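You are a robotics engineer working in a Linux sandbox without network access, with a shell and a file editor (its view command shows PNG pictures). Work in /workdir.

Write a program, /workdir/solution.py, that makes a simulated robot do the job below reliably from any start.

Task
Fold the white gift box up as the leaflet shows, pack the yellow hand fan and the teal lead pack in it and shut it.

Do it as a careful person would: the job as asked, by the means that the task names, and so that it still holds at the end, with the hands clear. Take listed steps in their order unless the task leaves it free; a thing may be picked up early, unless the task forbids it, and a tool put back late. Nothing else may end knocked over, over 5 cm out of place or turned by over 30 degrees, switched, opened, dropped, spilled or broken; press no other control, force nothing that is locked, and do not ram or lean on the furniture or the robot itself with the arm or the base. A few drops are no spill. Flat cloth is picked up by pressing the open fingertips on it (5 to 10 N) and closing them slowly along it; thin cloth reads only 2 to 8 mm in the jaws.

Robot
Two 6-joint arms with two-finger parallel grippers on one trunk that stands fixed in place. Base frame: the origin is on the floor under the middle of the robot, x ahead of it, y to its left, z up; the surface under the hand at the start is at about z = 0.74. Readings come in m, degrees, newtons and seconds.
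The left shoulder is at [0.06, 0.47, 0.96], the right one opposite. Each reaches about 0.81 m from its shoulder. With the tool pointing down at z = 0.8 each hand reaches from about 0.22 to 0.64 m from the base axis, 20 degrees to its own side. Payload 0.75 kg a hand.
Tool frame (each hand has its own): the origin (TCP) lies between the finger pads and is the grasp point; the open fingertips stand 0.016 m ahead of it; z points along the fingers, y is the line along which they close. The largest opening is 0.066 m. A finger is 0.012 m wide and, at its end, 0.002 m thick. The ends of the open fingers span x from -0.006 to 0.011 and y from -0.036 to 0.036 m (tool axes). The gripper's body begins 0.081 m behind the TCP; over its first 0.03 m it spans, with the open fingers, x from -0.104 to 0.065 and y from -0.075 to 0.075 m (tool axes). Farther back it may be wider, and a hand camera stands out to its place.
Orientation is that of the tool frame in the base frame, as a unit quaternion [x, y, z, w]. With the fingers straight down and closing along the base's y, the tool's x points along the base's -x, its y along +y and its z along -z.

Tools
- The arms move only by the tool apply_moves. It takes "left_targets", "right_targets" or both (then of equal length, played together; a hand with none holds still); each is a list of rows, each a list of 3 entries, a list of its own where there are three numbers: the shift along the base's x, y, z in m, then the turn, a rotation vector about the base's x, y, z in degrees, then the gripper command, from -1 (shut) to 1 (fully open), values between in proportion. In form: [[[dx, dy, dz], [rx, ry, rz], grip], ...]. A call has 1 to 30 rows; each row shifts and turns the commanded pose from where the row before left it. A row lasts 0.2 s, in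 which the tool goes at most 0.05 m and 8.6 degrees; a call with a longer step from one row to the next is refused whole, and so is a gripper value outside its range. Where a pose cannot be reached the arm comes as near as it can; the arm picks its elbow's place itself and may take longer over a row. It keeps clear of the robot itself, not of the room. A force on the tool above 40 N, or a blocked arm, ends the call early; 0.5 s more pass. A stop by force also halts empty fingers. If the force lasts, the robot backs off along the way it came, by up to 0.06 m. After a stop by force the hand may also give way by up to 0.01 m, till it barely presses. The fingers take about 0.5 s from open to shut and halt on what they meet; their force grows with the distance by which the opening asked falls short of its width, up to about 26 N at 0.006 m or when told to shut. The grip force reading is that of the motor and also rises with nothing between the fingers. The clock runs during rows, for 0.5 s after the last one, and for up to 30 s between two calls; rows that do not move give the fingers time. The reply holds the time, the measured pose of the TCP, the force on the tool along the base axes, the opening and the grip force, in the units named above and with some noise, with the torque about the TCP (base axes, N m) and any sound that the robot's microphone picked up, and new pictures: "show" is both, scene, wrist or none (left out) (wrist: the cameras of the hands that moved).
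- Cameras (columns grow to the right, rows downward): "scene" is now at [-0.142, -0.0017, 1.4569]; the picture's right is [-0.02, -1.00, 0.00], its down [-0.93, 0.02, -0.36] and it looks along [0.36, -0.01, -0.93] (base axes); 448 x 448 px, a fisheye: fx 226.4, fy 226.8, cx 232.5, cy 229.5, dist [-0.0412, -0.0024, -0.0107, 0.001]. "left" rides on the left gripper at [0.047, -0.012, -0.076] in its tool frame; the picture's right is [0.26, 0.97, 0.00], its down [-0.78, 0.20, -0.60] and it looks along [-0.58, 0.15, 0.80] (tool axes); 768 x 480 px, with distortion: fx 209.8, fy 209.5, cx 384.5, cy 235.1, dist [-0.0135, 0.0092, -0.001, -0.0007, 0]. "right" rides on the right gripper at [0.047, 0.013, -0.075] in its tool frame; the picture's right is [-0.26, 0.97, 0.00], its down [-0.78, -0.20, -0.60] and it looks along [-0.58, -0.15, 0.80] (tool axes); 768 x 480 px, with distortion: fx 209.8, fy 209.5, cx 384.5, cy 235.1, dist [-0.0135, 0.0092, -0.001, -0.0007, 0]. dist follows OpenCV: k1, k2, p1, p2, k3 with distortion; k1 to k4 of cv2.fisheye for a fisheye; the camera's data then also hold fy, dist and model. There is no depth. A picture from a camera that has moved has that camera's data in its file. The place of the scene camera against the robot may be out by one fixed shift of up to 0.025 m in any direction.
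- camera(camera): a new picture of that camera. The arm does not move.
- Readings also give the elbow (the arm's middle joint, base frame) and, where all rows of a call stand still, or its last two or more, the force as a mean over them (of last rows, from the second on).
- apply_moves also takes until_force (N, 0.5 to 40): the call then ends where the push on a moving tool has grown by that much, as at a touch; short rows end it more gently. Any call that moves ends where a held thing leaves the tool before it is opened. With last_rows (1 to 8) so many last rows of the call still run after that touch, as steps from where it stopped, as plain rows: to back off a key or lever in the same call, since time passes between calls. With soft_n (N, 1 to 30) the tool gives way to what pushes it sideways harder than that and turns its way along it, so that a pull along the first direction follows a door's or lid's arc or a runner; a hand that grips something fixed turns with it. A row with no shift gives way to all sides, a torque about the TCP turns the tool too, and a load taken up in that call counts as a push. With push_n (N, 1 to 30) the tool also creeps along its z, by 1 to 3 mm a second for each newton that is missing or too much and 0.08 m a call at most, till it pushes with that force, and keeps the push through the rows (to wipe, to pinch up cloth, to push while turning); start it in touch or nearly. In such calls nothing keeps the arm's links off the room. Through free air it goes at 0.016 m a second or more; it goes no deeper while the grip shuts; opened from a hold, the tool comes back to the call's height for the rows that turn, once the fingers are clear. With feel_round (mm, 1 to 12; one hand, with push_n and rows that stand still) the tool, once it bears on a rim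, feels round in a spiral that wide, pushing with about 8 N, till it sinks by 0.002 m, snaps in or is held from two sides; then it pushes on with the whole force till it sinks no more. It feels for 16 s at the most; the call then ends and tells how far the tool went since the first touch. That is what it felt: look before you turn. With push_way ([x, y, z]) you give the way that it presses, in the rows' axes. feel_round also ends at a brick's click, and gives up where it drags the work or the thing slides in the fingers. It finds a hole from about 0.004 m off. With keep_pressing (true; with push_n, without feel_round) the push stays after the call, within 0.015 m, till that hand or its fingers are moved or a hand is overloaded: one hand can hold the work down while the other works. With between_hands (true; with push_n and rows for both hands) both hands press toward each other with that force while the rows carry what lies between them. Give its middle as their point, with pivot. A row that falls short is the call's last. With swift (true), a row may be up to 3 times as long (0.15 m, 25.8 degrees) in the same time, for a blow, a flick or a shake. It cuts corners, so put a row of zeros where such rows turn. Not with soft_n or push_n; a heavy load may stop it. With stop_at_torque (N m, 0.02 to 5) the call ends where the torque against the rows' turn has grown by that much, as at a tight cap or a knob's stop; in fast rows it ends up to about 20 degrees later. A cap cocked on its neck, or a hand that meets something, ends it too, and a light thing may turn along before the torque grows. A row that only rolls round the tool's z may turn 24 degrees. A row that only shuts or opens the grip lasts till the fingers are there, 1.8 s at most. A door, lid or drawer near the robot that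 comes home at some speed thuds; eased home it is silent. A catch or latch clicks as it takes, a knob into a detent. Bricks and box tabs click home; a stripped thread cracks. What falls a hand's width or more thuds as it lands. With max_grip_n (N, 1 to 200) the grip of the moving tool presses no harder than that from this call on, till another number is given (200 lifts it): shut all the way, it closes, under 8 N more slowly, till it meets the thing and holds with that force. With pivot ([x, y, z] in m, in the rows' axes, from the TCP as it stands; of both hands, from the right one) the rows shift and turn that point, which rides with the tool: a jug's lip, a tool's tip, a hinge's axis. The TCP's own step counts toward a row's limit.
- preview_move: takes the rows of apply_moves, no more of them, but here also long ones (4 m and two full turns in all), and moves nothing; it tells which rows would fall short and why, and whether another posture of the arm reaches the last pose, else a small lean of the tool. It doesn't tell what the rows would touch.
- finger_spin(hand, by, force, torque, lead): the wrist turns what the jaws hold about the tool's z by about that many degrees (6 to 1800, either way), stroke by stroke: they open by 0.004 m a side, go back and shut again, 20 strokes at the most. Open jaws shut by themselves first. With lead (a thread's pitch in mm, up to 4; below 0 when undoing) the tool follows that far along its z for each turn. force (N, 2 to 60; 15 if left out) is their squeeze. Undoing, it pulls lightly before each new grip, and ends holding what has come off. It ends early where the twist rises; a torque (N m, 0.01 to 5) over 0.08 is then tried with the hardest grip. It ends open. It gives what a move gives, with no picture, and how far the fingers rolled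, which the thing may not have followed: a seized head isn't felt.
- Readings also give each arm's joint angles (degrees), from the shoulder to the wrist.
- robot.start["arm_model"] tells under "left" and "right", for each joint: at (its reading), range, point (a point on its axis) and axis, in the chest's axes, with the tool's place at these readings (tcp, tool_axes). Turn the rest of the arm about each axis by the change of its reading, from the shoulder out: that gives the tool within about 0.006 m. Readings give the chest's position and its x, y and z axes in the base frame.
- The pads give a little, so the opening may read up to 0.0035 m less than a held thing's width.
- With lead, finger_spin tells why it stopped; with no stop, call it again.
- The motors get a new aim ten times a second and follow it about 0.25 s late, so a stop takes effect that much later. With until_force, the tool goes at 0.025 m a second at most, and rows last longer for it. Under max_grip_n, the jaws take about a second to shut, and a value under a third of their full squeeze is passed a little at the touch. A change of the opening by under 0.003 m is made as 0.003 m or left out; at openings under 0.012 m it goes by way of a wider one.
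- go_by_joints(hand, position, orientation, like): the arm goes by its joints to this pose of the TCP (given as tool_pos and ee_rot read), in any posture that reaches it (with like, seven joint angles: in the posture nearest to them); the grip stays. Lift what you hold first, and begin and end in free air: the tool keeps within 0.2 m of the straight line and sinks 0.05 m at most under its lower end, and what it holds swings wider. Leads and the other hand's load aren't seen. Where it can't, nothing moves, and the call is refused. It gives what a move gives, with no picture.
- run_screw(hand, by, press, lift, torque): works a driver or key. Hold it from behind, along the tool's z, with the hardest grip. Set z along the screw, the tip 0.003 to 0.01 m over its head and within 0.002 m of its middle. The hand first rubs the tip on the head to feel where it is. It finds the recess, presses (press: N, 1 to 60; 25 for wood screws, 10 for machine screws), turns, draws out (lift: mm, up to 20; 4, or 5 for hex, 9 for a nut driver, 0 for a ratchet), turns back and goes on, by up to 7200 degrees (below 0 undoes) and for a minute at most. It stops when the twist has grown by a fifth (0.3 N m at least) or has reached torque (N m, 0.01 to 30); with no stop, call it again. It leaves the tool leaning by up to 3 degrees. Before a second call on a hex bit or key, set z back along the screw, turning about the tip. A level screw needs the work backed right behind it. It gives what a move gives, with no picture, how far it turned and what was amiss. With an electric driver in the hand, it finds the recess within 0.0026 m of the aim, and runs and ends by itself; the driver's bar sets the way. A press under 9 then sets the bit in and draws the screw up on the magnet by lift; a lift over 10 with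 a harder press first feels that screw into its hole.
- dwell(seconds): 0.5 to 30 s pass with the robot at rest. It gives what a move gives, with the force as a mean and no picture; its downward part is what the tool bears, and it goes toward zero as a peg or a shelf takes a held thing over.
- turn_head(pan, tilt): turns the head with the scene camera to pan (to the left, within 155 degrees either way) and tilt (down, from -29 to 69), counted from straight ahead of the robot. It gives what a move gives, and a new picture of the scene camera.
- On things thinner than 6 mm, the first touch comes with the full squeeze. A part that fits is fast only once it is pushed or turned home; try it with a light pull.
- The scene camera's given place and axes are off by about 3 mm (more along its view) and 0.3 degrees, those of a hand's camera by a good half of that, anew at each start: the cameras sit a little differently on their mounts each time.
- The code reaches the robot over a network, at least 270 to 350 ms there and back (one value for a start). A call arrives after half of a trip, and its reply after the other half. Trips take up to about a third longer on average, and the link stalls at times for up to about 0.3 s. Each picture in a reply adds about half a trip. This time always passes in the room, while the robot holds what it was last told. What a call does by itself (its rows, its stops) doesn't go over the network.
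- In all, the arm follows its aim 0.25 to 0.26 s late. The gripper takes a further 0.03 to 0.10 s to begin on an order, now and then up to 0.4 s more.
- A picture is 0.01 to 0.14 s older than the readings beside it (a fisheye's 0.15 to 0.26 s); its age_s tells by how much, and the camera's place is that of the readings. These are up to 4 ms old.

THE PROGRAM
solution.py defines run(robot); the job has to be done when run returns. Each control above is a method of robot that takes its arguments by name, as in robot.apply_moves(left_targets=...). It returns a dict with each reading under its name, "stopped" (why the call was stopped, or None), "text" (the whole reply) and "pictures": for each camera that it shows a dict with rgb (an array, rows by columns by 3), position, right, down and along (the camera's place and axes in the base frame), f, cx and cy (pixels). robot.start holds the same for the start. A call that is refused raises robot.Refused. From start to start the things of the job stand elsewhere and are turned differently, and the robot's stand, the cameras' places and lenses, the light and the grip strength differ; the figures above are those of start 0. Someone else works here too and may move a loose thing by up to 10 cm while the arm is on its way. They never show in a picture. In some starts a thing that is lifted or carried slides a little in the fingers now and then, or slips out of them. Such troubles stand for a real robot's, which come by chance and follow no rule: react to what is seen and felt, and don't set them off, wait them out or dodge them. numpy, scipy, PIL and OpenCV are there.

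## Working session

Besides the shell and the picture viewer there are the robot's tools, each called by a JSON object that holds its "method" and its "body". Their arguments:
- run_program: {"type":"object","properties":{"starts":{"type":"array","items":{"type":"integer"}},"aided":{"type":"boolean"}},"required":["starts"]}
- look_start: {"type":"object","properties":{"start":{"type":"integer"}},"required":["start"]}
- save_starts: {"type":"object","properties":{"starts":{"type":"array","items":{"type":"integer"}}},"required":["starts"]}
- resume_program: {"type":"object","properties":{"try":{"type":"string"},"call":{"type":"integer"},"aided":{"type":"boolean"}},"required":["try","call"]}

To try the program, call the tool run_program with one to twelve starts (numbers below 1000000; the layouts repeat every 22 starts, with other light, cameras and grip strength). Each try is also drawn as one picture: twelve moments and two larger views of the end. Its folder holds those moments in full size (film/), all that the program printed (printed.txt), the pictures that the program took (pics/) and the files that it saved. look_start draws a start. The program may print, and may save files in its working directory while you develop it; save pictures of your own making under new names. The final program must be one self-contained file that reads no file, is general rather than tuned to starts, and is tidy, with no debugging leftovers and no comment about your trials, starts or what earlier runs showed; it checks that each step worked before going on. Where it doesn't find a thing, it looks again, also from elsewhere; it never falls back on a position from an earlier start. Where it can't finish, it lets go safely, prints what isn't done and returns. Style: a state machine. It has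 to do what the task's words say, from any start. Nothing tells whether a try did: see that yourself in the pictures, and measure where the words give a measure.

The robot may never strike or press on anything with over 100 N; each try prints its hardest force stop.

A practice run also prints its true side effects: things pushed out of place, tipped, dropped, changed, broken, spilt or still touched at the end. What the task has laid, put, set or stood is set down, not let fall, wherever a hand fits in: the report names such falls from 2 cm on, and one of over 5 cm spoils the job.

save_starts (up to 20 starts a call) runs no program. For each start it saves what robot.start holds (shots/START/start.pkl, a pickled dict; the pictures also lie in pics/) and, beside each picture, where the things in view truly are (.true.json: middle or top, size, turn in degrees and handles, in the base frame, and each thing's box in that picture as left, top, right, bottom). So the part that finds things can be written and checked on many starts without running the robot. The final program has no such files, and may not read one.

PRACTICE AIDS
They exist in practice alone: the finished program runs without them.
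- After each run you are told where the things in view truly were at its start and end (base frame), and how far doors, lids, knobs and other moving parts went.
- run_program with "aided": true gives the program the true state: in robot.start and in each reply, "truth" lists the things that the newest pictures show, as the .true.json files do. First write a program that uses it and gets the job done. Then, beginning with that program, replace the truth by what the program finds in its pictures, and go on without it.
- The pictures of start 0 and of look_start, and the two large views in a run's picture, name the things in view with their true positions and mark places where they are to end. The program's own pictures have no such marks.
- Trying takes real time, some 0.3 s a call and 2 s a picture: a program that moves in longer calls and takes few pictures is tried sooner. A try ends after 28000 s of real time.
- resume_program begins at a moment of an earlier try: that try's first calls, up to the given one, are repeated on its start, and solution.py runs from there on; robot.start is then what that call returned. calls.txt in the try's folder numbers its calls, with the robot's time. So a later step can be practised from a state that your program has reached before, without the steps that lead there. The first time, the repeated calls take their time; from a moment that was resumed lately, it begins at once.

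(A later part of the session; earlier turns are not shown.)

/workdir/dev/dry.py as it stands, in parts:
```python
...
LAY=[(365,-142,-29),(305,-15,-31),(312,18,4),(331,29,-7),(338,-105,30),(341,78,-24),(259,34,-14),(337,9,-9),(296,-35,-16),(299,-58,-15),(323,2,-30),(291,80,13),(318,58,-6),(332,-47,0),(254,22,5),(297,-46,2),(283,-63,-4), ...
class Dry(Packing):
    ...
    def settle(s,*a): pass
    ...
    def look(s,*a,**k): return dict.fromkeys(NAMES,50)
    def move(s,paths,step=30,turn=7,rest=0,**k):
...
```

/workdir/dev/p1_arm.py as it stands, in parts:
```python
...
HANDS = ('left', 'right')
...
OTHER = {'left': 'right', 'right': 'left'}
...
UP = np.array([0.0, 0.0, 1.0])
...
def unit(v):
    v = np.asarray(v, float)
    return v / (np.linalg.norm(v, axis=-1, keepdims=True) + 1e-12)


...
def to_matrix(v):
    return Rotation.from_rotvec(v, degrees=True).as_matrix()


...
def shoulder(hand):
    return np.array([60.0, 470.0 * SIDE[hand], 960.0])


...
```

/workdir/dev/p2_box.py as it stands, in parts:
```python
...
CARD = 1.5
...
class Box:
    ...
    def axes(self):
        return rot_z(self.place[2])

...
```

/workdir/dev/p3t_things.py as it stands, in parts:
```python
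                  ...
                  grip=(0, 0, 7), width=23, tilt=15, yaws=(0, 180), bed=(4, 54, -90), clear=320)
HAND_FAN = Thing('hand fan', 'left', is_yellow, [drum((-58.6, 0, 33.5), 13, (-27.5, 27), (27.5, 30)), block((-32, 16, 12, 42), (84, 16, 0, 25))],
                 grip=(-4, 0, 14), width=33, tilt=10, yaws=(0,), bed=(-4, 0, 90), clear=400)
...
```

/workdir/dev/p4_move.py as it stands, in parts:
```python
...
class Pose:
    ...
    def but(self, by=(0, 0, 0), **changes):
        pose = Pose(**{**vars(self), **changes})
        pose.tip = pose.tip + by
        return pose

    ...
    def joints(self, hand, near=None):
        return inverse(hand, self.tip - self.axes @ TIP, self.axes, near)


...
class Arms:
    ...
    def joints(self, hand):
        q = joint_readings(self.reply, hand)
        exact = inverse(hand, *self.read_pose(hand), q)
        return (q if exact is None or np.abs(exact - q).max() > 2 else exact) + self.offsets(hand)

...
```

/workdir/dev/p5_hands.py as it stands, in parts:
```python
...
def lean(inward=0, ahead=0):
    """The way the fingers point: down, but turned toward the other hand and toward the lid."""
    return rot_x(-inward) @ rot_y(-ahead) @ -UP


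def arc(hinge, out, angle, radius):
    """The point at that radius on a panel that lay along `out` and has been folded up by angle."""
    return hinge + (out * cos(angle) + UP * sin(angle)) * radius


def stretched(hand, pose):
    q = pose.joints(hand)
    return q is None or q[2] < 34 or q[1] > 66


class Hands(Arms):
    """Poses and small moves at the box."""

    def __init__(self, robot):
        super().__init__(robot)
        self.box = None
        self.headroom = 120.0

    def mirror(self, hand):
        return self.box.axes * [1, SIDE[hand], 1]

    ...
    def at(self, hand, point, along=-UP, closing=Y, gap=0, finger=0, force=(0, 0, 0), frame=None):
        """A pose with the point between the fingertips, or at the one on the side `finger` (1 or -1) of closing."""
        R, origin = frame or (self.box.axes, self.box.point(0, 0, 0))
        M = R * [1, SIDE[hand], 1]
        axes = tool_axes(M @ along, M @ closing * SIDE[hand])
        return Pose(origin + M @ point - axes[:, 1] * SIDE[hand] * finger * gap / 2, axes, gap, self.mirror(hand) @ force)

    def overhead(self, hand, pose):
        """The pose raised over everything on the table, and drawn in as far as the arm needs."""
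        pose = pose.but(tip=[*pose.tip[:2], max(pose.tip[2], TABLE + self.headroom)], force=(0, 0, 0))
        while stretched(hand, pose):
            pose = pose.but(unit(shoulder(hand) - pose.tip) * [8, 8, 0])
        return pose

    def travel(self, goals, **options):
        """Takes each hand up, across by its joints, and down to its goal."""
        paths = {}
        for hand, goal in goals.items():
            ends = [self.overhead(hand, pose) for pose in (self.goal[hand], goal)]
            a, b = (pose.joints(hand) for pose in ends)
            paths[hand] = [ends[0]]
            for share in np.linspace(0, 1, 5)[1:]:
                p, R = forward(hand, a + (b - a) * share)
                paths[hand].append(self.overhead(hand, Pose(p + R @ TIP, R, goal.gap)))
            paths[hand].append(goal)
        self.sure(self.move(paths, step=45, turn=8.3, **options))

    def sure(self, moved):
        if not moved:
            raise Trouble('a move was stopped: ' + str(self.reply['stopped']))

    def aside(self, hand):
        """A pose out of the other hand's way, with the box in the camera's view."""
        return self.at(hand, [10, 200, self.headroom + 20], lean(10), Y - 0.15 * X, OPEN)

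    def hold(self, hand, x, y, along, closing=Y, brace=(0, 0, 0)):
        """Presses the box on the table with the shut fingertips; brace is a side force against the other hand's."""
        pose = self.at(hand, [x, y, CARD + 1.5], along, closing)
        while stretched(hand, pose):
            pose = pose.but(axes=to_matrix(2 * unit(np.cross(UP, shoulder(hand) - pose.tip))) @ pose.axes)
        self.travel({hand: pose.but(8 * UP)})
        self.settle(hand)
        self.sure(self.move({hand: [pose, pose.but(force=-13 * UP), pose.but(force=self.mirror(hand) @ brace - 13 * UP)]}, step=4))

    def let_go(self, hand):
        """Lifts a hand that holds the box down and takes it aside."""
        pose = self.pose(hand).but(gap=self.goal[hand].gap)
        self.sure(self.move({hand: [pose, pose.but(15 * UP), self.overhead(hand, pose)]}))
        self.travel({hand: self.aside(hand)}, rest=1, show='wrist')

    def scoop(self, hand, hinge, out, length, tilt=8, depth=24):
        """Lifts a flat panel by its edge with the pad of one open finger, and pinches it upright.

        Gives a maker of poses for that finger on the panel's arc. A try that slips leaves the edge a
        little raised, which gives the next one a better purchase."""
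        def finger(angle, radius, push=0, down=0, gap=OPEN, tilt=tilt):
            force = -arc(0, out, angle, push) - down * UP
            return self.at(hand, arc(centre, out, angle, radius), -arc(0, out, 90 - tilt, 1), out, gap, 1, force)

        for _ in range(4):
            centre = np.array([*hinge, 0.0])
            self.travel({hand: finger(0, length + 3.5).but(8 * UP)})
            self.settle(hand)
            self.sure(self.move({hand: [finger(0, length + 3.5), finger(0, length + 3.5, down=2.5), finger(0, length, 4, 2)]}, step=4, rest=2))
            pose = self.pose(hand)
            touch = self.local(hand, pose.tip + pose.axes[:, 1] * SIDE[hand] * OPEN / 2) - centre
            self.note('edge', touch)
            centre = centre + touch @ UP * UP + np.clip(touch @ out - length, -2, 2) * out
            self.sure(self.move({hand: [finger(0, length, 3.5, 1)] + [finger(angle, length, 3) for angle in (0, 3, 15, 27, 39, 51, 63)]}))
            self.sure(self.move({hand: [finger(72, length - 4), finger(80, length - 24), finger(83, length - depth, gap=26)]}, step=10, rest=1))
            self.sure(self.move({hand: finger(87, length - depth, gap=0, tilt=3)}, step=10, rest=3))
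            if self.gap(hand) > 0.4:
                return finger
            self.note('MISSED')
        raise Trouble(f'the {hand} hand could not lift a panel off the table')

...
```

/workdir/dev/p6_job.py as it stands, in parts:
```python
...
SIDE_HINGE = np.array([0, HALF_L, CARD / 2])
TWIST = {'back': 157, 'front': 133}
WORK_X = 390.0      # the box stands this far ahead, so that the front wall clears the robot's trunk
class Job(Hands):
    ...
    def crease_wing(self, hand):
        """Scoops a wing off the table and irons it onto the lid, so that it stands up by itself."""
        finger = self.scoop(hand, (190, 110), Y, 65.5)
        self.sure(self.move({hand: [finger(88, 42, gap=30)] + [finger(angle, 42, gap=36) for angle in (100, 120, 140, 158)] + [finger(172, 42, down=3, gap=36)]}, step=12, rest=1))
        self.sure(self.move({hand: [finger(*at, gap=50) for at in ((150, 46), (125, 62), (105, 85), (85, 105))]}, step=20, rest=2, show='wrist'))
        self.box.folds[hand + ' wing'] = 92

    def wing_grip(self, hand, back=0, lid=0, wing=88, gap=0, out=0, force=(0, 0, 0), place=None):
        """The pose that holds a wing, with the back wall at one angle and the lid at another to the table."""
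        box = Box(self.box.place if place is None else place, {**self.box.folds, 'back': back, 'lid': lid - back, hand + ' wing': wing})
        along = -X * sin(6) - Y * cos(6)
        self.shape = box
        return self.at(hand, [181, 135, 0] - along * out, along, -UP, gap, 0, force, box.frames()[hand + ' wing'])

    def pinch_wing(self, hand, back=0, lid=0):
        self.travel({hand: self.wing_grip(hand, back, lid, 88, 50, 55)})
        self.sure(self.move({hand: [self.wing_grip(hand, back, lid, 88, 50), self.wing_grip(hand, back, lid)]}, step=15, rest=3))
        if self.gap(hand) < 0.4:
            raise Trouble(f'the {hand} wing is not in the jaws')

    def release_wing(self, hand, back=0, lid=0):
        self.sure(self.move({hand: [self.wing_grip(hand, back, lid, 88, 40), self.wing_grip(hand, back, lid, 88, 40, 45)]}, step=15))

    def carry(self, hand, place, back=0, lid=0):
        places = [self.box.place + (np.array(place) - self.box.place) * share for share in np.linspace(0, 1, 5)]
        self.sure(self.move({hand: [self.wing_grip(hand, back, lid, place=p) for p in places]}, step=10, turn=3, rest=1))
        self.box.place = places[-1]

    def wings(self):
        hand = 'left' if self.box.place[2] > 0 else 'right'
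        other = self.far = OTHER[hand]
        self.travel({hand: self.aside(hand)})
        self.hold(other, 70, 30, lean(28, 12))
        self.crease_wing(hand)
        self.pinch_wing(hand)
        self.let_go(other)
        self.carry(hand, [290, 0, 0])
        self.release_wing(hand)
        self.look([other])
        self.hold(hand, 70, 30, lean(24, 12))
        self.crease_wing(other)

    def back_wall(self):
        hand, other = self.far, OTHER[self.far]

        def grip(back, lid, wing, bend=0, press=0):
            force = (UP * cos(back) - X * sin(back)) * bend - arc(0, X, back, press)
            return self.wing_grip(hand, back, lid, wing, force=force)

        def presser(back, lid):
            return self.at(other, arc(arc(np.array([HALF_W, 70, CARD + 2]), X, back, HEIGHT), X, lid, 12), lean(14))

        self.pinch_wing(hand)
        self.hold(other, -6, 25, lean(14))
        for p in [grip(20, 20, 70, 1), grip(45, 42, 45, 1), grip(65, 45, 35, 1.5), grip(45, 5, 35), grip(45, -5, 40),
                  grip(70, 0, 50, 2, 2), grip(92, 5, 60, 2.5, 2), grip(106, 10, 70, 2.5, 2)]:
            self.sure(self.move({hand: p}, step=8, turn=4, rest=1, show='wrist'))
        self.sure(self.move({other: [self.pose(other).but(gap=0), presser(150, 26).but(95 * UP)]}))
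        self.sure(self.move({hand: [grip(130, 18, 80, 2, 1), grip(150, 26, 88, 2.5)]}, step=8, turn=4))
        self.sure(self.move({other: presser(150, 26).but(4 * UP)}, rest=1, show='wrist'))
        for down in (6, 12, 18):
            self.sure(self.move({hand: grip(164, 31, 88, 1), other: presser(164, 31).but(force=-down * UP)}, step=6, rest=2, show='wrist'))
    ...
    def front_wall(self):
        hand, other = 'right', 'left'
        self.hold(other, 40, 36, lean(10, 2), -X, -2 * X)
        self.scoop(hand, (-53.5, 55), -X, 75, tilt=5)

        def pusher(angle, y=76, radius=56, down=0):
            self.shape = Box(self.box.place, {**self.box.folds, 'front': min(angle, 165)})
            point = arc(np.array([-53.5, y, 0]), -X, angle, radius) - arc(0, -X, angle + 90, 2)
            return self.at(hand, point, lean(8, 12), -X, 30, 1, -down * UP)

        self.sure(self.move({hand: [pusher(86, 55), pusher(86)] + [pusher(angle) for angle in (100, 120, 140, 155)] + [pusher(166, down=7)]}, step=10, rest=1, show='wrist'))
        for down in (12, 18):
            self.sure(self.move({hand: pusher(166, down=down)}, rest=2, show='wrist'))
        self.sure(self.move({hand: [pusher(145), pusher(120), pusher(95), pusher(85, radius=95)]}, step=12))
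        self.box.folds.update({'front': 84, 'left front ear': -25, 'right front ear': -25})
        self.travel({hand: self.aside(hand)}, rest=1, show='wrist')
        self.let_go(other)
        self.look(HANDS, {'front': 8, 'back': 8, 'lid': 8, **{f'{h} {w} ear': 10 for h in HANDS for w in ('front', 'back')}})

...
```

```bash
cd /workdir; cat dev/dbg.py dev/b1.py dev/b4.py dev/b5.py dev/b6.py dev/b7.py dev/b8.py; cat dev/t3.py dev/dry.py mk
```

```text
import pickle,time,traceback,sys
np.set_printoptions(precision=1,suppress=True,linewidth=200)
def short(n): return n if ' ' not in n else ''.join(w[0] for w in n.split())
TN={'back wall':'back','front wall':'front','lid':'lid','tuck flap':'flap'}
for _h in HANDS:
    for a,b in(('front ear','front ear'),('back ear','back ear'),('lid wing','wing'),('outer wall','outer'),('wall top','top'),('inner wall','inner')): TN[_h+' '+a]=_h+' '+b
def caller():
    f=sys._getframe(2); n=[]
    while f and len(n)<2:
        if f.f_code.co_name[0]!='_' and f.f_code.co_name not in('move','call','sure','view','_row','note','<dictcomp>','<listcomp>','body','run','<module>','_run_code','_run_module_code','_run_module','run_path'): n.append(f.f_code.co_name[:10])
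        f=f.f_back
    return '<'.join(n)
class Dbg(Packing):
    SKIP=('robot','reply','log','sight','goal','box','t0','n0','quiet','mute','shape','tt','last','tag','side_grip')
    def __init__(s,robot):
        s.n0=0; s.log=[]; s.tag=''; s.quiet=False; s.mute=False; s.tf={}; s.tb=None; s.last={}; s.tt={}; s.gauge=np.zeros(3)
        Job.__init__(s,robot); s.t0=time.time(); s.truth(robot.start)
    def truth(s,r):
        for t in r.get('truth') or []:
            n=t['name'].replace('white gift box','').strip(); s.tt[n]=t
            if 'now' in t: s.tf[TN.get(n,n)]=t['now']
            if n=='': s.tb=(round(t['centre'][0]*1000),round(t['centre'][1]*1000),t['yaw']+90,t.get('tilt'))
    def changes(s):
        now={short(k):round(v) for k,v in s.tf.items()}; now['box']=s.tb
        d={k:v for k,v in now.items() if (v!=s.last.get(k) if k=='box' else abs(v-s.last.get(k,0))>1)}; s.last.update(d)
        return ' '.join('%s=%s'%kv for kv in sorted(d.items())).replace(', ',',')
    def note(s,*a): print('  .',*a)
    def call(s,control,**a):
        r=Job.call(s,control,**a); s.truth(r); s.tag=caller()
        s.log.append(dict(tag=s.tag,control=control,r=r,goal={h:vars(g) for h,g in s.goal.items()},error=dict(s.sight.error),tf=dict(s.tf),tb=s.tb,tt=dict(s.tt),n=s.n0+len(s.log)+1,gauge=s.gauge,state=pickle.dumps(s.state())))
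        snd=[l for l in r['text'].split('\n') if 'sound' in l or 'click' in l or 'hear' in l or 'reach' in l]
        if snd or r['stopped']: print('  !!',s.n0+len(s.log),r['stopped'],snd)
        return r
    def move(s,paths,**k):
        ok=Job.move(s,paths,**k); c=s.changes() if s.tb else ''; t=''
        for h in paths:
            if s.box is None: break
            p=s.pose(h); e=(p.tip-s.goal[h].tip)@s.mirror(h)
            if not s.quiet and('travel' not in s.tag or np.abs(e).max()>6): t+=' %s e%s'%(h[0],e.round().astype(int))+(' w%.1f'%p.gap if s.goal[h].gap<10 and p.gap>.3 else '')
        if t or(c and not s.mute): print('#%d'%(s.n0+len(s.log)),s.tag+t,'|',c)
        return ok
    def survey(s):
        q=s.quiet; s.quiet=True; r=Job.survey(s); s.quiet=q
        if s.tb: s.gauge=s.box.place-s.tb[:3]
        print('box',s.box.place,'gauge',s.gauge); return r
    def look(s,cameras,doubt=None,*a,**k):
        n=Job.look(s,cameras,doubt,*a,**k)
        if s.log: s.log[-1]['state']=pickle.dumps(s.state())
        print('  look',s.n0+len(s.log),'t%.0f'%s.reply['time_s'],s.box.place.round(),'err',s.box.place-s.gauge-s.tb[:3] if s.tb else '',sum(n.values()),' '.join('%s=%.0f/%.0f(%d)'%(short(f),s.box.folds[f],s.tf.get(f,np.nan),n[f]) for f in doubt or {})); return n
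    def state(s):
        d={k:v for k,v in vars(s).items() if k not in s.SKIP}
        d.update(goal={h:vars(g) for h,g in s.goal.items()},error=s.sight.error,box=s.box and vars(s.box)); return d
    def restore(s,blob,n):
        import base64
        d=pickle.loads(base64.b64decode(blob)); s.n0=n
        s.goal={h:Pose(**g) for h,g in d.pop('goal').items()}; s.sight.error=d.pop('error'); s.box=Box(**d.pop('box')); vars(s).update(d); s.changes()
    def done(s):
        if s.log: s.log[-1]['state']=pickle.dumps(s.state())
        pickle.dump(s.log,open('log.pkl','wb')); print('real %.0f'%(time.time()-s.t0),s.tb,' '.join('%s=%.0f'%(short(n),v) for n,v in sorted(s.tf.items()) if abs(v)>1))
def run(robot):
    m=Dbg(robot)
    if 'STATE' in globals(): m.restore(*STATE)
    try: body(m)
    except Exception: print(traceback.format_exc().strip().split('\n')[-1][:200],[f.name+':%d'%f.lineno for f in traceback.extract_tb(sys.exc_info()[2])][1:])
    finally: m.done()
def body(m):
    m.quiet=m.mute=True; m.survey()
    m.wings(); m.back_wall(); print(m.changes()); m.mute=False;  m.front_wall(); m.quiet=False; m.ears('back'); m.ears('front')
def sg(m,hand,outer,top,inner,gap=0,radius=50,tool=None,finger=0,off=0,ahead=8,force=(0,0,0)):
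    m.shape=Box(m.box.place,{**m.box.folds,hand+' outer':outer,hand+' top':top-outer,hand+' inner':inner-top})
    point=arc(arc(arc(np.array([0,HALF_L,CARD/2]),Y,outer,75.1),Y,top,4.7),Y,inner,radius)-arc(0,Y,inner+90,off)
    tool=inner if tool is None else tool
    return m.at(hand,point,X*sin(ahead)-arc(0,Y,tool,1),-arc(0,Y,tool+90,1),gap,finger,force)
def ear(m,hand,wall,slant,e,gap=0,out=0):
    s=1 if wall=='back' else -1
    m.shape=Box(m.box.place,{**m.box.folds,wall:slant,f'{hand} {wall} ear':e})
    point=np.array([s*(HALF_W+47),146,0])+s*X*out
    return m.at(hand,point,-s*X*cos(6)-Y*sin(6)*s,-UP,gap,frame=m.shape.frames()[f'{hand} {wall} ear'])
def fork(m,h,outer,tool=35,gap=66,radius=64,off=1,ahead=0,push=0):
    point=arc(np.array([0,HALF_L,CARD/2]),Y,outer,radius)-arc(0,Y,outer+90,off)
    m.shape=Box(m.box.place,{**m.box.folds,h+' outer':outer,h+' top':51,h+' inner':14})
    return m.at(h,point,X*sin(ahead)-arc(0,Y,tool,1),-arc(0,Y,tool+90,1),gap,1,-push*Y)
def roll(m,h,inner,tool,r,ahead,push=1,top=70,slack=0):
    tip=arc(arc(np.array([0,HALF_L,75.85]),Y,90+top,4.7),Y,inner,r)+arc(0,Y,inner-90,.75)
    gap=min(66,(119+slack-tip[1])/sin(tool))
    m.shape=Box(m.box.place,{**m.box.folds,h+' outer':90,h+' top':top,h+' inner':inner-90-top})
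    return m.at(h,tip,X*sin(ahead)-arc(0,Y,tool,1),-arc(0,Y,tool+90,1),gap,-1,-push*Y)
def body(m):
    h='left'; o='right'; m.quiet=False; g=partial(sg,m,h,ahead=15); F=partial(fork,m,h); R=partial(roll,m,h)
    m.move({h:F(89,40)},rest=1)
    q=m.pose(o).but(gap=0); m.move({o:[q,q.but(15*UP),m.at(o,[0,60,110],lean(10),-X)]})
    for wall,e in(('front',69),('back',81)):
        m.move({o:[ear(m,o,wall,77,e,36,55),ear(m,o,wall,77,e,36),ear(m,o,wall,77,e)]},step=15,rest=3,show='both')
        m.move({o:[ear(m,o,wall,slant,e) for slant in(83,88,93)]},step=5,rest=2,show='both')
        if wall=='front': m.move({o:[ear(m,o,wall,92,e,24),ear(m,o,wall,92,e,24,55)]},step=15,rest=1,show='both')
    for inner,tool,r,ahead in((165,42,24,0),(185,50,27,4),(210,64,32,9),(235,80,38,15),(255,88,44,15),(264,90,48,15)):
        m.move({h:R(inner,tool,r,ahead,.5)},step=6,turn=4,rest=1,show='both') or m.move({h:R(inner,tool,r,ahead,.5)},step=6,turn=4,rest=1,show='both')
    m.move({h:R(270,90,48,15,0,90,1)},rest=3,show='both')
    m.move({h:g(90,180,270,0,48,90,-1,.75)},rest=3,show='both')
    m.move({h:g(90,180,270,30,48,90,0,-2)},rest=3,show='both')
def body(m):
    h='left'; o='right'; m.quiet=False
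    m.squeeze_front_ears(); m.crease_side(h)
    m.let_go(o); m.look([o],{'front':8,'back':8,'lid':8,'right back ear':8,'right front ear':8})
    m.square_back(o); m.roll_side(h)
    m.move({h:m.goal[h].but(gap=0)},rest=3,show='both')
    m.move({h:m.side_pose(h,90,180,270,48,30,90,0,-2,15)},rest=3,show='both')
def body(m):
    h='left'; o='right'; m.quiet=False; at=partial(m.side_pose,h)
    def lifting(outer, radius=64, tool=35, gap=OPEN):
        m.shape = Box(m.box.place, {**m.box.folds, h + ' outer': outer, h + ' top': 5, h + ' inner': 40})
        point = arc(SIDE_HINGE, Y, outer, radius) - arc(0, Y, outer + 90, 1)
        return m.at(h, point, -arc(0, Y, tool, 1), -arc(0, Y, tool + 90, 1), gap, 1)
    def rolling(inner, tool, radius, ahead, slack=0):
        tip = m.local(h, m.side_pose(h, 90, 140, inner, radius, off=0.75).tip)
        return m.side_pose(h, 90, 140, inner, radius, (119 + slack - tip[1]) / sin(tool), tool, -1, 0.75, ahead, -0.5 * Y)
    m.move({h:[at(45,47,92,105,36), at(45, 47, 90, 105, 40, 60, 0, 45, 0), lifting(25, 170),lifting(12, 150), lifting(14, 105)]}, step=15,show='both')
    m.move({h:[lifting(22,72),lifting(45,66)]},step=8,rest=1,show='both')
    m.move({h:[lifting(65), lifting(80), lifting(90, tool=40)]},step=8,rest=1,show='both')
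    for step in ((165, 42, 26, 0), (185, 50, 29, 4), (210, 64, 34, 9), (235, 80, 38, 15), (252, 88, 40, 15), (260, 90, 40, 15)):
        m.move({h: rolling(*step)}, step=6, turn=4, rest=1, show='both') or m.move({h: rolling(*step)}, step=6, turn=4, rest=1, show='both')
    def straddle(z,gap,down=0): return m.at(h,[0,116,z],lean(0,15),Y,gap,0,-down*UP)
    for grip in (12,):
        m.sure(m.move({h:straddle(45,14)},rest=1,show='both'))
        m.move({h:straddle(45,0)},rest=6,show='both',max_grip_n=grip) or m.move({h:straddle(45,0)},rest=6,show='both',max_grip_n=grip)
        for z in (42,36,28): m.move({h:straddle(z,0,grip)},step=3,rest=1,show='both')
        m.move({h:straddle(28,14)},rest=2,show='both')
    m.move({h:straddle(45,30)},rest=3,show='both',max_grip_n=200)
def body(m):
    m.quiet=False; m.swing_lid('left'); m.tuck_flap('left')
    m.call('dwell',seconds=10); m.travel({h:m.aside(h) for h in HANDS},rest=1,show='both')
def body(m):
    m.quiet=False; m.tuck_flap('left')
    m.call('dwell',seconds=10); m.travel({h:m.aside(h) for h in HANDS},rest=1,show='both')
import sys
exec(open('/workdir/dev/dry.py').read().split("if __name__=='__main__':\n    a=sys")[0])
exec(open('/workdir/dev/st.py').read()); import base64; d=pickle.loads(base64.b64decode(STATE[0]))
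m=Dry(d['box']['place']); m.box.folds.update(d['box']['folds']); m.headroom=d['headroom']; m.tb=(376,-2,4); m.gauge=0; m.eyes=sys.argv[2] if len(sys.argv)>2 else ''
m.goal={h:Pose(**g) for h,g in d['goal'].items()}; m.q={h:m.goal[h].joints(h) for h in HANDS}; m.shape=None; m.reply['left_ft_force']=0
if len(sys.argv)>3: m.only=list(map(int,sys.argv[3:]))
exec(open('/workdir/dev/%s.py'%sys.argv[1]).read()); body(m)
if m.ims: sheet(m.ims,5)
"""dry.py x,y,yaw|all step,step [eyes] [moves] : kinematic dry run, reports reach and clearance, draws the end pose of moves"""
import sys,os
exec(open(os.path.dirname(os.path.abspath(__file__))+'/viewer.py').read().split("if __name__")[0])
for f in('p5_hands','p6_job','p7_pack','dbg')+tuple(os.environ.get('X','').split()): exec(open(f'{D}/{f}.py').read())
LAY=[(365,-142,-29),(305,-15,-31),(312,18,4),(331,29,-7),(338,-105,30),(341,78,-24),(259,34,-14),(337,9,-9),(296,-35,-16),(299,-58,-15),(323,2,-30),(291,80,13),(318,58,-6),(332,-47,0),(254,22,5),(297,-46,2),(283,-63,-4),(281,18,-10),(287,-13,-6),(329,-56,24),(282,-70,-24),(286,-5,-23)]
class Dry(Packing):
    def __init__(s,place):
        s.box=Box(place); s.clicks=0; s.ims=[]; s.t=0; s.n=0; s.eyes=''; s.only=None; s.headroom=120; s.shape=None; s.mute=False; s.near='right'
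        s.goal={h:Pose([310,SIDE[h]*130+np.clip(place[1],-60,60),850],rot_x(-SIDE[h]*30)@rot_z(-SIDE[h]*50)@tool_axes(-UP,Y),66) for h in HANDS}; s.q={h:s.goal[h].joints(h) for h in HANDS}
        s.reply={'text':'click','stopped':None}
    def pose(s,h): return s.goal[h]
    def settle(s,*a): pass
    def gap(s,h): return max(s.goal[h].gap,1)
    def felt(s,h): return s.goal[h].force
    def call(s,*a,**k): pass
    def look(s,*a,**k): return dict.fromkeys(NAMES,50)
    def move(s,paths,step=30,turn=7,rest=0,**k):
        tag=caller(); s.n+=1; s.clicks+=1; W={}; free='travel' in tag or 'let_go' in tag
        paths={h:p if isinstance(p,list) else [p] for h,p in paths.items()}
        B=box_solids(s.shape if s.shape and not free else s.box)
        for i in range(max(map(len,paths.values()))):
            legs={h:(s.goal[h],p[min(i,len(p)-1)]) for h,p in paths.items()}
            n=1+int(max(max(np.linalg.norm(b.tip-a.tip)/step,np.linalg.norm(to_vector(b.axes@a.axes.T))/turn) for a,b in legs.values())); s.t+=n*.2
            for j in range(1,n+1):
                for h,(a,b) in legs.items():
                    s.goal[h]=a.toward(b,j/n); q=s.goal[h].joints(h,s.q[h])
                    if q is None: W[h+' UNREACH']=s.goal[h].tip; continue
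                    if (q<JOINT_MIN).any() or (q>JOINT_MAX).any() or np.abs(q-s.q[h]).max()>60: W[h+' LIMIT']=q.round()
                    if q[4]<15: W[h+' singular']=min(W.get(h+' singular',99),round(q[4]))
                    if q[2]<30: W[h+' stretched']=round(q[2])
                    s.q[h]=q
                if (j==n or j%3==0) and not s.mute:
                    S={h:hand_solids(s.goal[h],h) for h in HANDS}
                    hits=[('L'+a,'R'+b,d) for a,b,d in near(S['left'],S['right'],24)]
                    for h in paths:
                        hits+=[(h[0]+a,b,d) for a,b,d in near(S[h],ROOM,22) if not(b=='table' and(a[0]=='f' or d>12))]
                        if free: hits+=[(h[0]+a,b,d) for a,b,d in near(S[h],B,3) if not(a[0]=='f' and b=='floor')]
                    for a,b,d in hits: W[a+'/'+b]=min(W.get(a+'/'+b,99),d)
        s.t+=0.9+rest*.2
        for h in HANDS if not s.mute else():
            for a,b,d in near(hand_solids(s.goal[h],h),B,5):
                if a[0]!='f' or a=='fore' or (d<.01 and os.environ.get('F')): W[h[0]+a+'/'+b]=d
        if W and not s.mute: print(' ',s.n,tag,str(W).replace("'",'').replace('array',''))
        if(s.only is None and not free) or s.n in(s.only or()): s.ims+=[draw(s.shape if s.shape and not free else s.box,s.goal,s.box.axes@EYES[e],text='%d %s'%(s.n,tag),size=(260,240),scale=.6) for e in s.eyes if not s.mute]
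        if free: s.shape=None
        return True
if __name__=='__main__':
    a=sys.argv[1]
    for place in LAY if a=='all' else [LAY[int(i)] for i in a.split(',')]:
        m=Dry(place); m.eyes=sys.argv[3] if len(sys.argv)>3 else ''; print(LAY.index(place),place)
        if len(sys.argv)>4: m.only=list(map(int,sys.argv[4:]))
        for step in sys.argv[2].split(','): m.mute=step[0]=='_'; eval('m.'+step.lstrip('_').replace(';',',')+('' if step[-1]==')' else '()'))
    print('time',round(m.t))
    if m.ims: sheet(m.ims,5 if len(m.eyes)==1 else 6 if len(m.eyes)==3 else 4)
#!/bin/bash
cd /workdir/dev; cat "$@" > ../solution.py; python3 -m py_compile ../solution.py
```

```bash
cd /workdir; grep -n "ROOM" -A6 dev/viewer.py | head -40; cat dev/an12.py; cat dev/state.py; sed -n 1,12p runs/057_start2/printed.txt; sed -n 1,40p runs/053_start2/printed.txt | cut -c1-150
```

```text
40:ROOM={'table':cub((100,800),(-700,700),(700,740)),'plate':cub((-100,180),(-600,600),(810,830))}
41-def draw(box,poses,eye,centre=None,size=(330,300),scale=0.8,text=''):
42-    eye=unit(eye); r=unit(np.cross(UP if abs(eye[2])<.99 else [1,0,0],eye)); u=np.cross(eye,r); c=box.point(20,0,80) if centre is None else centre
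43-    im=np.full((size[1],size[0],3),(60,110,60),np.uint8); Z=np.full(im.shape[:2],-1e9)
44-    S=[(v,(255,255,255) if 'ear' not in n and 'wing' not in n else (200,220,255)) for n,v in box_solids(box).items() if not(os.environ.get('CUT') and (os.environ['CUT'] in n))]+[(cub((100,180),(-300,300),(810,830)),(60,60,60))]
45-    for h,p in poses.items(): S+=[(v,((230,120,90) if h=='left' else (90,120,230)) if k[0]=='f' and k!='fore' else (130,130,140)) for k,v in hand_solids(p,h).items() if not os.environ.get('FO') or (k[0]=='f' and k!='fore' and h[0] in os.environ['FO'])]
46-    for v,col in S:
exec(open('/workdir/dev/viewer.py').read().split("if __name__")[0])
import json,glob,time
np.set_printoptions(precision=1,suppress=True,linewidth=200)
def over(v,th,place,k=3,size=(300,300)):
    c=v.pixels(np.array([place[0],place[1],760.])); im=cv2.warpAffine(np.clip(v.rgb*1.2,0,255).astype(np.uint8),np.array([[k,0,size[0]/2-k*c[0]],[0,k,size[1]/2-k*c[1]]]),size,flags=cv2.INTER_CUBIC)
    for s in th.solids(place): cv2.polylines(im,[cv2.convexHull(((v.pixels(s)-c)*k+np.array(size)/2).astype(np.int32))],True,(255,0,0),1)
    return im
L=pickle.load(open('/workdir/runs/059_start2/log.pkl','rb')); ims=[]
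for l in L:
    for cam in l['r']['pictures']:
        if (l['n'],cam) in((177,'right'),(188,'left'),(187,'left'),(187,'scene')) or (l['n']<178 and cam=='scene'):
            v=View(cam,l['r']); v.locate(l['error'][cam])
            for th,true in((LEAD_PACK,(440,-285,-155)),(HAND_FAN,(448,446,-15))):
                if cam not in('scene',th.hand): continue
                t=time.time(); p=find_thing(th,v); print(l['n'],cam,th.name,p,None if p is None else np.r_[p[:2]-true[:2]-l['gauge'][:2],wrap(p[2]-true[2])],'%.1fs'%(time.time()-t))
                if p is not None: ims.append(over(v,th,p,4 if cam=='scene' else 1,(330,330)))
sheet(ims,4)
for s in range(22):
    r=pickle.load(open(f'/workdir/shots/{s}/start.pkl','rb')); v=View('scene',r); T=json.load(open(glob.glob(f'/workdir/shots/{s}/pics/*scene*.true.json')[0])); T=T if isinstance(T,list) else T['things']; o=[]
    for th in THINGS:
        t=[t for t in T if th.name in t['name']][0]; p=find_thing(th,v)
        o.append(None if p is None else np.r_[p[:2]-np.array(t['centre'][:2])*1000,wrap((p[2]-t['yaw'])*len(th.yaws))/len(th.yaws)])
    print(s,*o)
import sys,pickle,glob,base64
L=pickle.load(open(sorted(glob.glob(f'/workdir/runs/{sys.argv[1]}*'))[-1]+'/log.pkl','rb'))
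l=[l for l in L if l['n']==int(sys.argv[2])][0]
open('/workdir/dev/st.py','w').write('STATE=(%r,%d)\n'%(base64.b64encode(l['state']),l['n'])); print(l['tag'],l['r']['time_s'])
#145  r e[0 0 1] | box=(386,3,1.0,0) rbe=82
#146  r e[-1  0  1] l e[ 0  1 -6] | 
  look 147 t398 [390.   1.   1.] err [-0.5 -0.6  0.5] 210 lid=-86/-85(5) rbe=81/82(15) rfe=87/85(11)
#149 hold l e[ 0  1 -1] | 
#151 scoop<crease_sid r e[-2 -2 -1] | 
  . edge [-2.4 71.8 -1.5]
#152 scoop<crease_sid r e[-2  1  0] | ri=59 rt=4
#153 scoop<crease_sid r e[ 2  2 -1] | ri=76 rt=6
#154 scoop<crease_sid r e[3 0 3] w0.8 | box=(386,4,1.0,0) ri=78 ro=3
#155 crease_sid r e[ 1  4 -3] w0.8 | box=(385,3,0.0,0) rbe=89 rfe=89 ri=8 ro=86 rt=-3
#156 crease_sid r e[2 1 0] | ri=29 ro=77 rt=-1
#157 crease_sid r e[2 2 1] w1.3 | ri=6 ro=85 rt=1
  !! 140 None ['heard: click, click']
#140  l e[ -9   2 -16] w7.5 | box=(380,3,3.0,0) li=92 lt=88
#141  l e[ -9   2 -16] w5.3 | 
#142  l e[ -9   2 -16] w5.3 | 
#143  l e[ -5   3 -15] w5.3 | box=(383,4,2.0,1) rbe=85
#144  l e[ -3   4 -13] | box=(386,4,1.0,1)
real 20 (386, 4, 1.0, 1) back=90 front=90 lbe=90 lfe=90 li=92 lo=90 lt=88 lw=89 lid=-86 rbe=84 rfe=85 rw=81
```

```bash
cd /workdir; time timeout 550 python3 dev/dry.py all "wings" 2>&1 | cut -c1-200 | head -120
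```

```text
real	9m10.007s
user	9m9.710s
sys	0m0.084s
```

```bash
cd /workdir; cp -r dev dev_bak_065; python3 - <<'E'
import re
p='dev/p3t_things.py'; s=open(p).read()
s=s.replace("(84, 16, 0, 25)","(78, 16, 0, 25)")
open(p,'w').write(s)
p='dev/p5_hands.py'; s=open(p).read()
s=s.replace("""        while stretched(hand, pose):
            pose = pose.but(unit(shoulder(hand) - pose.tip) * [8, 8, 0])
        return pose
""","""        nearer = (pose.but(unit(shoulder(hand) - pose.tip) * [mm, mm, 0]) for mm in range(0, 300, 8))
        return next((near for near in nearer if not stretched(hand, near)), pose)
""")
s=s.replace("""        while stretched(hand, pose):
            pose = pose.but(axes=to_matrix(2 * unit(np.cross(UP, shoulder(hand) - pose.tip))) @ pose.axes)
        self.travel({hand: pose.but(8 * UP)})
        self.settle(hand)
""","""        pose = within_reach(hand, pose)
        self.travel({hand: pose.but(8 * UP)})
""")
s=s.replace("""class Hands(Arms):""","""def within_reach(hand, pose):
    \"\"\"The pose with the hand leaning back toward the shoulder as far as the arm needs.\"\"\"
    axis = unit(np.cross(UP, shoulder(hand) - pose.tip))
    leaning = (pose.but(axes=to_matrix(axis * angle) @ pose.axes) for angle in range(0, 40, 2))
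    return next((near for near in leaning if not stretched(hand, near)), pose)


class Hands(Arms):""")
s=s.replace("""        self.sure(self.move(paths, step=45, turn=8.3, **options))
""","""        self.sure(self.move(paths, step=45, turn=8.3))
        self.settle(*goals)
""").replace("def travel(self, goals, **options):","def travel(self, goals):")
s=s.replace("""            self.travel({hand: finger(0, length + 3.5).but(8 * UP)})
            self.settle(hand)
""","""            self.travel({hand: finger(0, length + 3.5).but(8 * UP)})
""")
s=s.replace("self.travel({hand: self.aside(hand)}, rest=1, show='wrist')","self.travel({hand: self.aside(hand)})")
open(p,'w').write(s)
p='dev/p6_job.py'; s=open(p).read()
s=re.sub(r"(self\.travel\(.*), rest=1, show='wrist'\)",r"\1)",s)
s=re.sub(r"(self\.travel\(.*\n) *self\.settle\(.*\)\n",r"\1",s)
open(p,'w').write(s)
E
cat > /tmp/t.py <<'E'
exec(open('/workdir/dev/dry.py').read().split("if __name__=='__main__':\n    a=sys")[0])
for i,place in enumerate(LAY):
    m=Dry(place); o=[]
    for hand in HANDS:
        other=OTHER[hand]
        hp=m.at(other,[70,30,3],lean(28,12)); hp2=within_reach(other,hp)
        sc=[m.at(hand,arc(np.array([190,110,0.]),Y,a,65.5),-arc(0,Y,82,1),Y,66,1) for a in(0,90,172)]
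        wg=m.wing_grip(hand)
        f=lambda h,p:(None if p.joints(h) is None else int(p.joints(h)[2]))
        o.append((hand[0],'hold',f(other,hp),f(other,hp2),'scoop',[f(hand,p) for p in sc],f(hand,wg)))
    print(i,place,o[0] if place[2]>0 else o[1],'   alt',o[1] if place[2]>0 else o[0])
E
timeout 100 python3 /tmp/t.py | tr -d "'"
```

```text
Traceback (most recent call last):
  File "/tmp/t.py", line 1, in <module>
    exec(open('/workdir/dev/dry.py').read().split("if __name__=='__main__':\n    a=sys")[0])
    ~~~~^^^^^^^^^^^^^^^^^^^^^^^^^^^^^^^^^^^^^^^^^^^^^^^^^^^^^^^^^^^^^^^^^^^^^^^^^^^^^^^^^^^^
  File "<string>", line 3, in <module>
FileNotFoundError: [Errno 2] No such file or directory: '/tmp/viewer.py'
```

```bash
cd /workdir; cp /tmp/t.py dev/t5.py; timeout 100 python3 dev/t5.py | tr -d "'"
```

```text
0 (365, -142, -29) (r, hold, None, None, scoop, [108, 95, 81], 96)    alt (l, hold, 123, 123, scoop, [None, None, None], None)
1 (305, -15, -31) (r, hold, 75, 75, scoop, [112, 96, 79], 98)    alt (l, hold, 111, 111, scoop, [None, None, None], None)
2 (312, 18, 4) (l, hold, 91, 91, scoop, [77, 59, 34], 60)    alt (r, hold, 103, 103, scoop, [54, 22, None], 19)
3 (331, 29, -7) (r, hold, 96, 96, scoop, [66, 41, None], 42)    alt (l, hold, 91, 91, scoop, [53, 29, None], 24)
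4 (338, -105, 30) (l, hold, 94, 94, scoop, [84, 59, None], 63)    alt (r, hold, 76, 76, scoop, [None, None, None], None)
5 (341, 78, -24) (r, hold, 92, 92, scoop, [81, 56, None], 59)    alt (l, hold, 83, 83, scoop, [None, None, None], None)
6 (259, 34, -14) (r, hold, 106, 106, scoop, [95, 77, 55], 79)    alt (l, hold, 103, 103, scoop, [68, 54, 34], 52)
7 (337, 9, -9) (r, hold, 89, 89, scoop, [72, 51, None], 51)    alt (l, hold, 95, 95, scoop, [38, None, None], None)
8 (296, -35, -16) (r, hold, 83, 83, scoop, [100, 84, 68], 86)    alt (l, hold, 113, 113, scoop, [None, None, None], None)
9 (299, -58, -15) (r, hold, 77, 77, scoop, [101, 87, 71], 87)    alt (l, hold, 117, 117, scoop, [None, None, None], None)
10 (323, 2, -30) (r, hold, 76, 76, scoop, [105, 88, 68], 90)    alt (l, hold, 105, 105, scoop, [None, None, None], None)
11 (291, 80, 13) (l, hold, 73, 73, scoop, [103, 90, 76], 90)    alt (r, hold, 121, 121, scoop, [None, None, None], None)
12 (318, 58, -6) (r, hold, 104, 104, scoop, [62, 30, None], 32)    alt (l, hold, 85, 85, scoop, [67, 52, 29], 50)
13 (332, -47, 0) (r, hold, 82, 82, scoop, [70, 53, 26], 52)    alt (l, hold, 103, 103, scoop, [46, None, None], None)
14 (254, 22, 5) (l, hold, 99, 99, scoop, [94, 79, 62], 80)    alt (r, hold, 113, 113, scoop, [71, 52, None], 52)
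15 (297, -46, 2) (l, hold, 108, 108, scoop, [64, 38, None], 39)    alt (r, hold, 90, 90, scoop, [77, 63, 44], 62)
16 (283, -63, -4) (r, hold, 85, 85, scoop, [92, 79, 64], 79)    alt (l, hold, 116, 116, scoop, [52, None, None], None)
17 (281, 18, -10) (r, hold, 101, 101, scoop, [87, 69, 46], 71)    alt (l, hold, 102, 102, scoop, [64, 46, None], 45)
18 (287, -13, -6) (r, hold, 95, 95, scoop, [86, 69, 49], 70)    alt (l, hold, 107, 107, scoop, [61, 39, None], 37)
19 (329, -56, 24) (l, hold, 91, 91, scoop, [88, 66, 36], 69)    alt (r, hold, 90, 90, scoop, [None, None, None], None)
20 (282, -70, -24) (r, hold, 70, 70, scoop, [116, 102, 88], 103)    alt (l, hold, 124, 124, scoop, [None, None, None], None)
21 (286, -5, -23) (r, hold, 87, 87, scoop, [106, 90, 72], 92)    alt (l, hold, 110, 110, scoop, [None, None, None], None)
```

```bash
cd /workdir; python3 - <<'E'
p='dev/p5_hands.py'; s=open(p).read()
a=s.index("def within_reach"); b=s.index("class Hands(Arms)")
s=s[:a]+'''def within_reach(hand, pose, least=0, about=None):
    """The pose with the hand leaning back toward the shoulder as far as the arm needs, if need be about one axis only."""
    axis = unit(np.cross(UP, shoulder(hand) - pose.tip))
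    axis = axis if about is None else about * np.sign(about @ axis)
    poses = [pose.but(axes=to_matrix(axis * angle) @ pose.axes) for angle in range(least, 36)]
    return next((near for near in poses if not stretched(hand, near)), poses[-1])


'''+s[b:]
a=s.index("    def hold("); b=s.index("    def let_go")
s=s[:a]+'''    def hold(self, hand, pose, brace=(0, 0, 0)):
        """Presses the box on the table with the shut fingertips; brace is a side force against the other hand's."""
        self.travel({hand: pose.but(8 * UP)})
        self.sure(self.move({hand: [pose, pose.but(force=-13 * UP), pose.but(force=self.mirror(hand) @ brace - 13 * UP)]}, step=4))

'''+s[b:]
s=s.replace("""            return self.at(hand, arc(centre, out, angle, radius), -arc(0, out, 90 - tilt, 1), out, gap, 1, force)
""","""            pose = self.at(hand, arc(centre, out, angle, radius), -arc(0, out, 90 - tilt, 1), out, gap, 1, force)
            return within_reach(hand, pose, about=pose.axes[:, 1])
""")
s=s.replace("""        self.box = None
        self.headroom = 120.0""","""        self.box = None
        self.headroom = 120.0""")
open(p,'w').write(s)

p='dev/p6_job.py'; s=open(p).read()
a=s.index("    def wings("); b=s.index("    def back_wall")
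s=s[:a]+'''    def hold_blank(self, hand):
        """Holds the flat blank down by its back wall, as near to the middle as the arm reaches."""
        poses = [within_reach(hand, self.at(hand, [x, y, PRESS]), 26) for x, y in ((70, 30), (70, 65), (70, 100), (20, 100))]
        self.hold(hand, next((pose for pose in poses if not stretched(hand, pose)), poses[-1]))

    def wings(self):
        hand = min(HANDS, key=lambda hand: np.linalg.norm(self.wing_grip(hand).tip - shoulder(hand)))
        other = self.far = OTHER[hand]
        self.travel({hand: self.aside(hand)})
        self.hold_blank(other)
        self.crease_wing(hand)
        self.pinch_wing(hand)
        self.let_go(other)
        self.carry(hand, [290, 0, 0])
        self.release_wing(hand)
        self.look([other])
        self.hold_blank(hand)
        self.crease_wing(other)

'''+s[b:]
s=s.replace("self.hold(other, -6, 25, lean(14))","self.hold(other, self.at(other, [-6, 25, PRESS], lean(14)))")
s=s.replace("self.hold(other, 40, 36, lean(10, 2), -X, -2 * X)","self.hold(other, self.at(other, [40, 36, PRESS], lean(10, 2), -X), -2 * X)")
s=s.replace("TWIST = {","PRESS = CARD + 1.5      # height of fingertips that rest on the flat card\nTWIST = {")
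open(p,'w').write(s)
E
cat > dev/dall <<'E'
#!/bin/bash
# dall LAYOUTS STEPS : dry runs, two at a time
cd /workdir; echo $1 | tr ',' '\n' | xargs -P2 -I{} sh -c "OMP_NUM_THREADS=1 timeout 120 python3 dev/dry.py {} '$2' > /tmp/dry_{}.txt 2>&1"; for i in $(echo $1 | tr ',' ' '); do grep -v '^time' /tmp/dry_$i.txt | cut -c1-220; done
E
chmod +x dev/dall; time dev/dall 0,1,3,4,5,11,12,15,20 wings
```

```text
0 (365, -142, -29)
  13 let_go<wings {lf+1/back: 0.0, lf-1/back: 0.0}
  14 travel<let_go {left UNREACH: ([470.7,  28.1, 880. ])}
  16 release_wi<wings {Lf-1/Rrail: 19.9}
  17 travel<hold {Lf-1/Rrail: 0.0, Lrail/Rrail: 0.0, Lrail/Rd405: 12.1, Lrail/Rbody: 23.1}
1 (305, -15, -31)
  13 let_go<wings {lf+1/back: 0.0, lf-1/back: 0.0}
3 (331, 29, -7)
  13 let_go<wings {lf+1/back: 0.0, lf-1/back: 0.0}
4 (338, -105, 30)
  3 hold<hold_blank {right singular: 15}
  13 let_go<wings {right singular: 15, rf+1/back: 0.0, rf-1/back: 0.0}
5 (341, 78, -24)
  13 let_go<wings {lf+1/back: 0.0, lf-1/back: 0.0}
11 (291, 80, 13)
  13 let_go<wings {rf+1/back: 0.0, rf-1/back: 0.0}
12 (318, 58, -6)
  13 let_go<wings {rf+1/back: 0.3, rf-1/back: 0.0}
15 (297, -46, 2)
  13 let_go<wings {lf+1/back: 0.0, lf-1/back: 0.2}
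20 (282, -70, -24)
  13 let_go<wings {lf+1/back: 0.0, lf-1/back: 0.0}
real	0m7.554s
user	0m12.482s
sys	0m0.828s
```

```bash
cd /workdir; cat dev/roof.py; python3 dev/roof.py 065 214 230; cat runs/064_start2/printed.txt | cut -c1-140 | head -24
```

```text
import sys,glob
exec(open('/workdir/dev/viewer.py').read().split("if __name__")[0])
np.set_printoptions(precision=1,suppress=True,linewidth=200)
L=pickle.load(open(sorted(glob.glob(f'/workdir/runs/{sys.argv[1]}*'))[-1]+'/log.pkl','rb'))
for l in L:
    if int(sys.argv[2])<=l['n']<=int(sys.argv[3]):
        b,P=logged(l); p=P['left']; F=b.frames(); t=[p.tip+s*p.axes[:,1]*p.gap/2 for s in(1,-1)]; t.sort(key=lambda a:a[0])
        f=(t[0]-F['flap'][1])@F['flap'][0]; r=(t[1]-F['lid'][1])@F['lid'][0]; tip=b.local(F['flap'][0]@[302.5,0,0]+F['flap'][1])
        print(l['n'],'lid %.0f flap %.0f gap %.1f | front r %.0f off %.1f | rear from corner %.0f off %.1f | flap tip x %.0f z %.0f'%(b.folds['lid'],b.folds['flap'],p.gap,f[0]-233,-f[2],233-r[0],-r[2],tip[0],tip[2]),l['tb'])
214 lid 9 flap 47 gap 66.0 | front r 80 off 25.3 | rear from corner -63 off 23.2 | flap tip x -23 z 217 (391, -2, -1.0, 0)
215 lid 9 flap 47 gap 66.0 | front r 70 off 11.2 | rear from corner -45 off 21.0 | flap tip x -23 z 217 (391, -2, -1.0, 0)
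216 lid 11 flap 50 gap 66.0 | front r 62 off 3.1 | rear from corner -30 off 19.2 | flap tip x -29 z 212 (391, -2, -1.0, 0)
217 lid 20 flap 57 gap 66.0 | front r 62 off 4.1 | rear from corner -14 off 12.3 | flap tip x -52 z 188 (391, -2, -1.0, 0)
218 lid 31 flap 59 gap 66.0 | front r 51 off 2.8 | rear from corner 6 off 14.1 | flap tip x -71 z 164 (391, -2, -1.0, 0)
219 lid 35 flap 73 gap 66.0 | front r 43 off 3.4 | rear from corner 22 off 13.8 | flap tip x -73 z 139 (391, -2, -1.0, 0)
220 lid 36 flap 96 gap 66.0 | front r 41 off 2.6 | rear from corner 40 off 13.2 | flap tip x -58 z 115 (391, -2, -1.0, 0)
221 lid 40 flap 114 gap 55.5 | front r 40 off 2.9 | rear from corner 48 off 6.2 | flap tip x -41 z 96 (391, -2, -1.0, 0)
222 lid 41 flap 116 gap 55.5 | front r 42 off 2.8 | rear from corner 49 off 5.6 | flap tip x -40 z 93 (391, -2, -1.0, 0)
223 lid 42 flap 108 gap 55.3 | front r 41 off 3.4 | rear from corner 44 off 2.8 | flap tip x -50 z 94 (399, -2, 1.0, 0)
224 lid 54 flap 109 gap 58.5 | front r 42 off 4.1 | rear from corner 49 off 2.2 | flap tip x -51 z 72 (399, -2, 1.0, 0)
225 lid 63 flap 108 gap 58.5 | front r 41 off 4.4 | rear from corner 48 off 2.4 | flap tip x -51 z 55 (399, -2, 1.0, 0)
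226 lid 68 flap 105 gap 65.8 | front r 28 off 30.4 | rear from corner 32 off 2.5 | flap tip x -52 z 44 (399, -2, 1.0, 0)
227 lid 70 flap 105 gap 65.5 | front r 18 off 48.5 | rear from corner 15 off 2.4 | flap tip x -52 z 41 (399, -2, 1.0, 0)
228 lid 78 flap 100 gap 65.5 | front r 5 off 55.5 | rear from corner 9 off 2.8 | flap tip x -52 z 26 (399, -2, 1.0, 0)
229 lid 87 flap 92 gap 65.5 | front r -2 off 56.4 | rear from corner 9 off 3.8 | flap tip x -52 z 9 (399, -2, 1.0, 0)
230 lid 92 flap 88 gap 65.3 | front r -4 off 56.1 | rear from corner 9 off 3.4 | flap tip x -51 z 2 (399, -2, 1.0, 0)
#198 travel<pinch_wing r e[ 3 -1 20] | 
#199 pinch_wing<swing_lid r e[ 0  0 -2] w0.8 | rw=88
#200 swing_lid r e[ 2 -2  2] w0.8 | box=(390,2,0.0,1) lid=-37 rw=92
#201 travel<swing_lid | box=(390,2,0.0,2)
#202 swing_lid l e[ 1  2 -2] w1.0 | box=(390,1,0.0,2)
#203 swing_lid r e[ 3 -2  3] | box=(391,1,0.0,2) rw=82
#204 swing_lid r e[ 2 -2  2] | 
#205 settle<swing_lid r e[ 1 -2  1] | box=(391,1,0.0,1)
#206 swing_lid r e[-2  2 -4] | box=(390,1,0.0,1) flap=2 ri=87 rt=94
#207 swing_lid l e[-1 -1  0] w1.0 | box=(390,0,0.0,1) flap=15 lid=-13
#208 swing_lid l e[-1 -1 -2] w1.0 | box=(391,-1,-1.0,1) flap=42 lid=11
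#209 swing_lid l e[1 0 0] w1.0 | box=(391,-1,0.0,1) flap=70 lid=21 ri=85 rt=96 rw=84
#210 swing_lid l e[-1 -1 -1] w1.0 | box=(391,-1,-1.0,1) flap=92 rw=88
#211 swing_lid l e[-1 -1 -3] w1.0 | box=(392,-1,-1.0,0) flap=68 rw=86
#212 swing_lid l e[-2  0 -4] w1.0 | box=(391,-1,-1.0,0) flap=51 lid=18 rw=82
#213 swing_lid l e[ 1  0 -1] | flap=47 lid=10
#214 tuck_flap l e[ 2  0 19] | box=(391,-2,-1.0,0)
#215 settle<tuck_flap l e[ 1  0 -5] | 
#216 tuck_flap l e[2 1 5] | flap=51 lid=13
#217 tuck_flap l e[3 1 5] | flap=60 lid=21 rw=84
#218 tuck_flap l e[3 1 5] | flap=67 lid=29 rw=88
#219 tuck_flap l e[4 2 4] | flap=90 lid=31
#220 tuck_flap l e[5 2 3] | flap=109 lid=36
#221 tuck_flap l e[2 2 3] | lid=42
```

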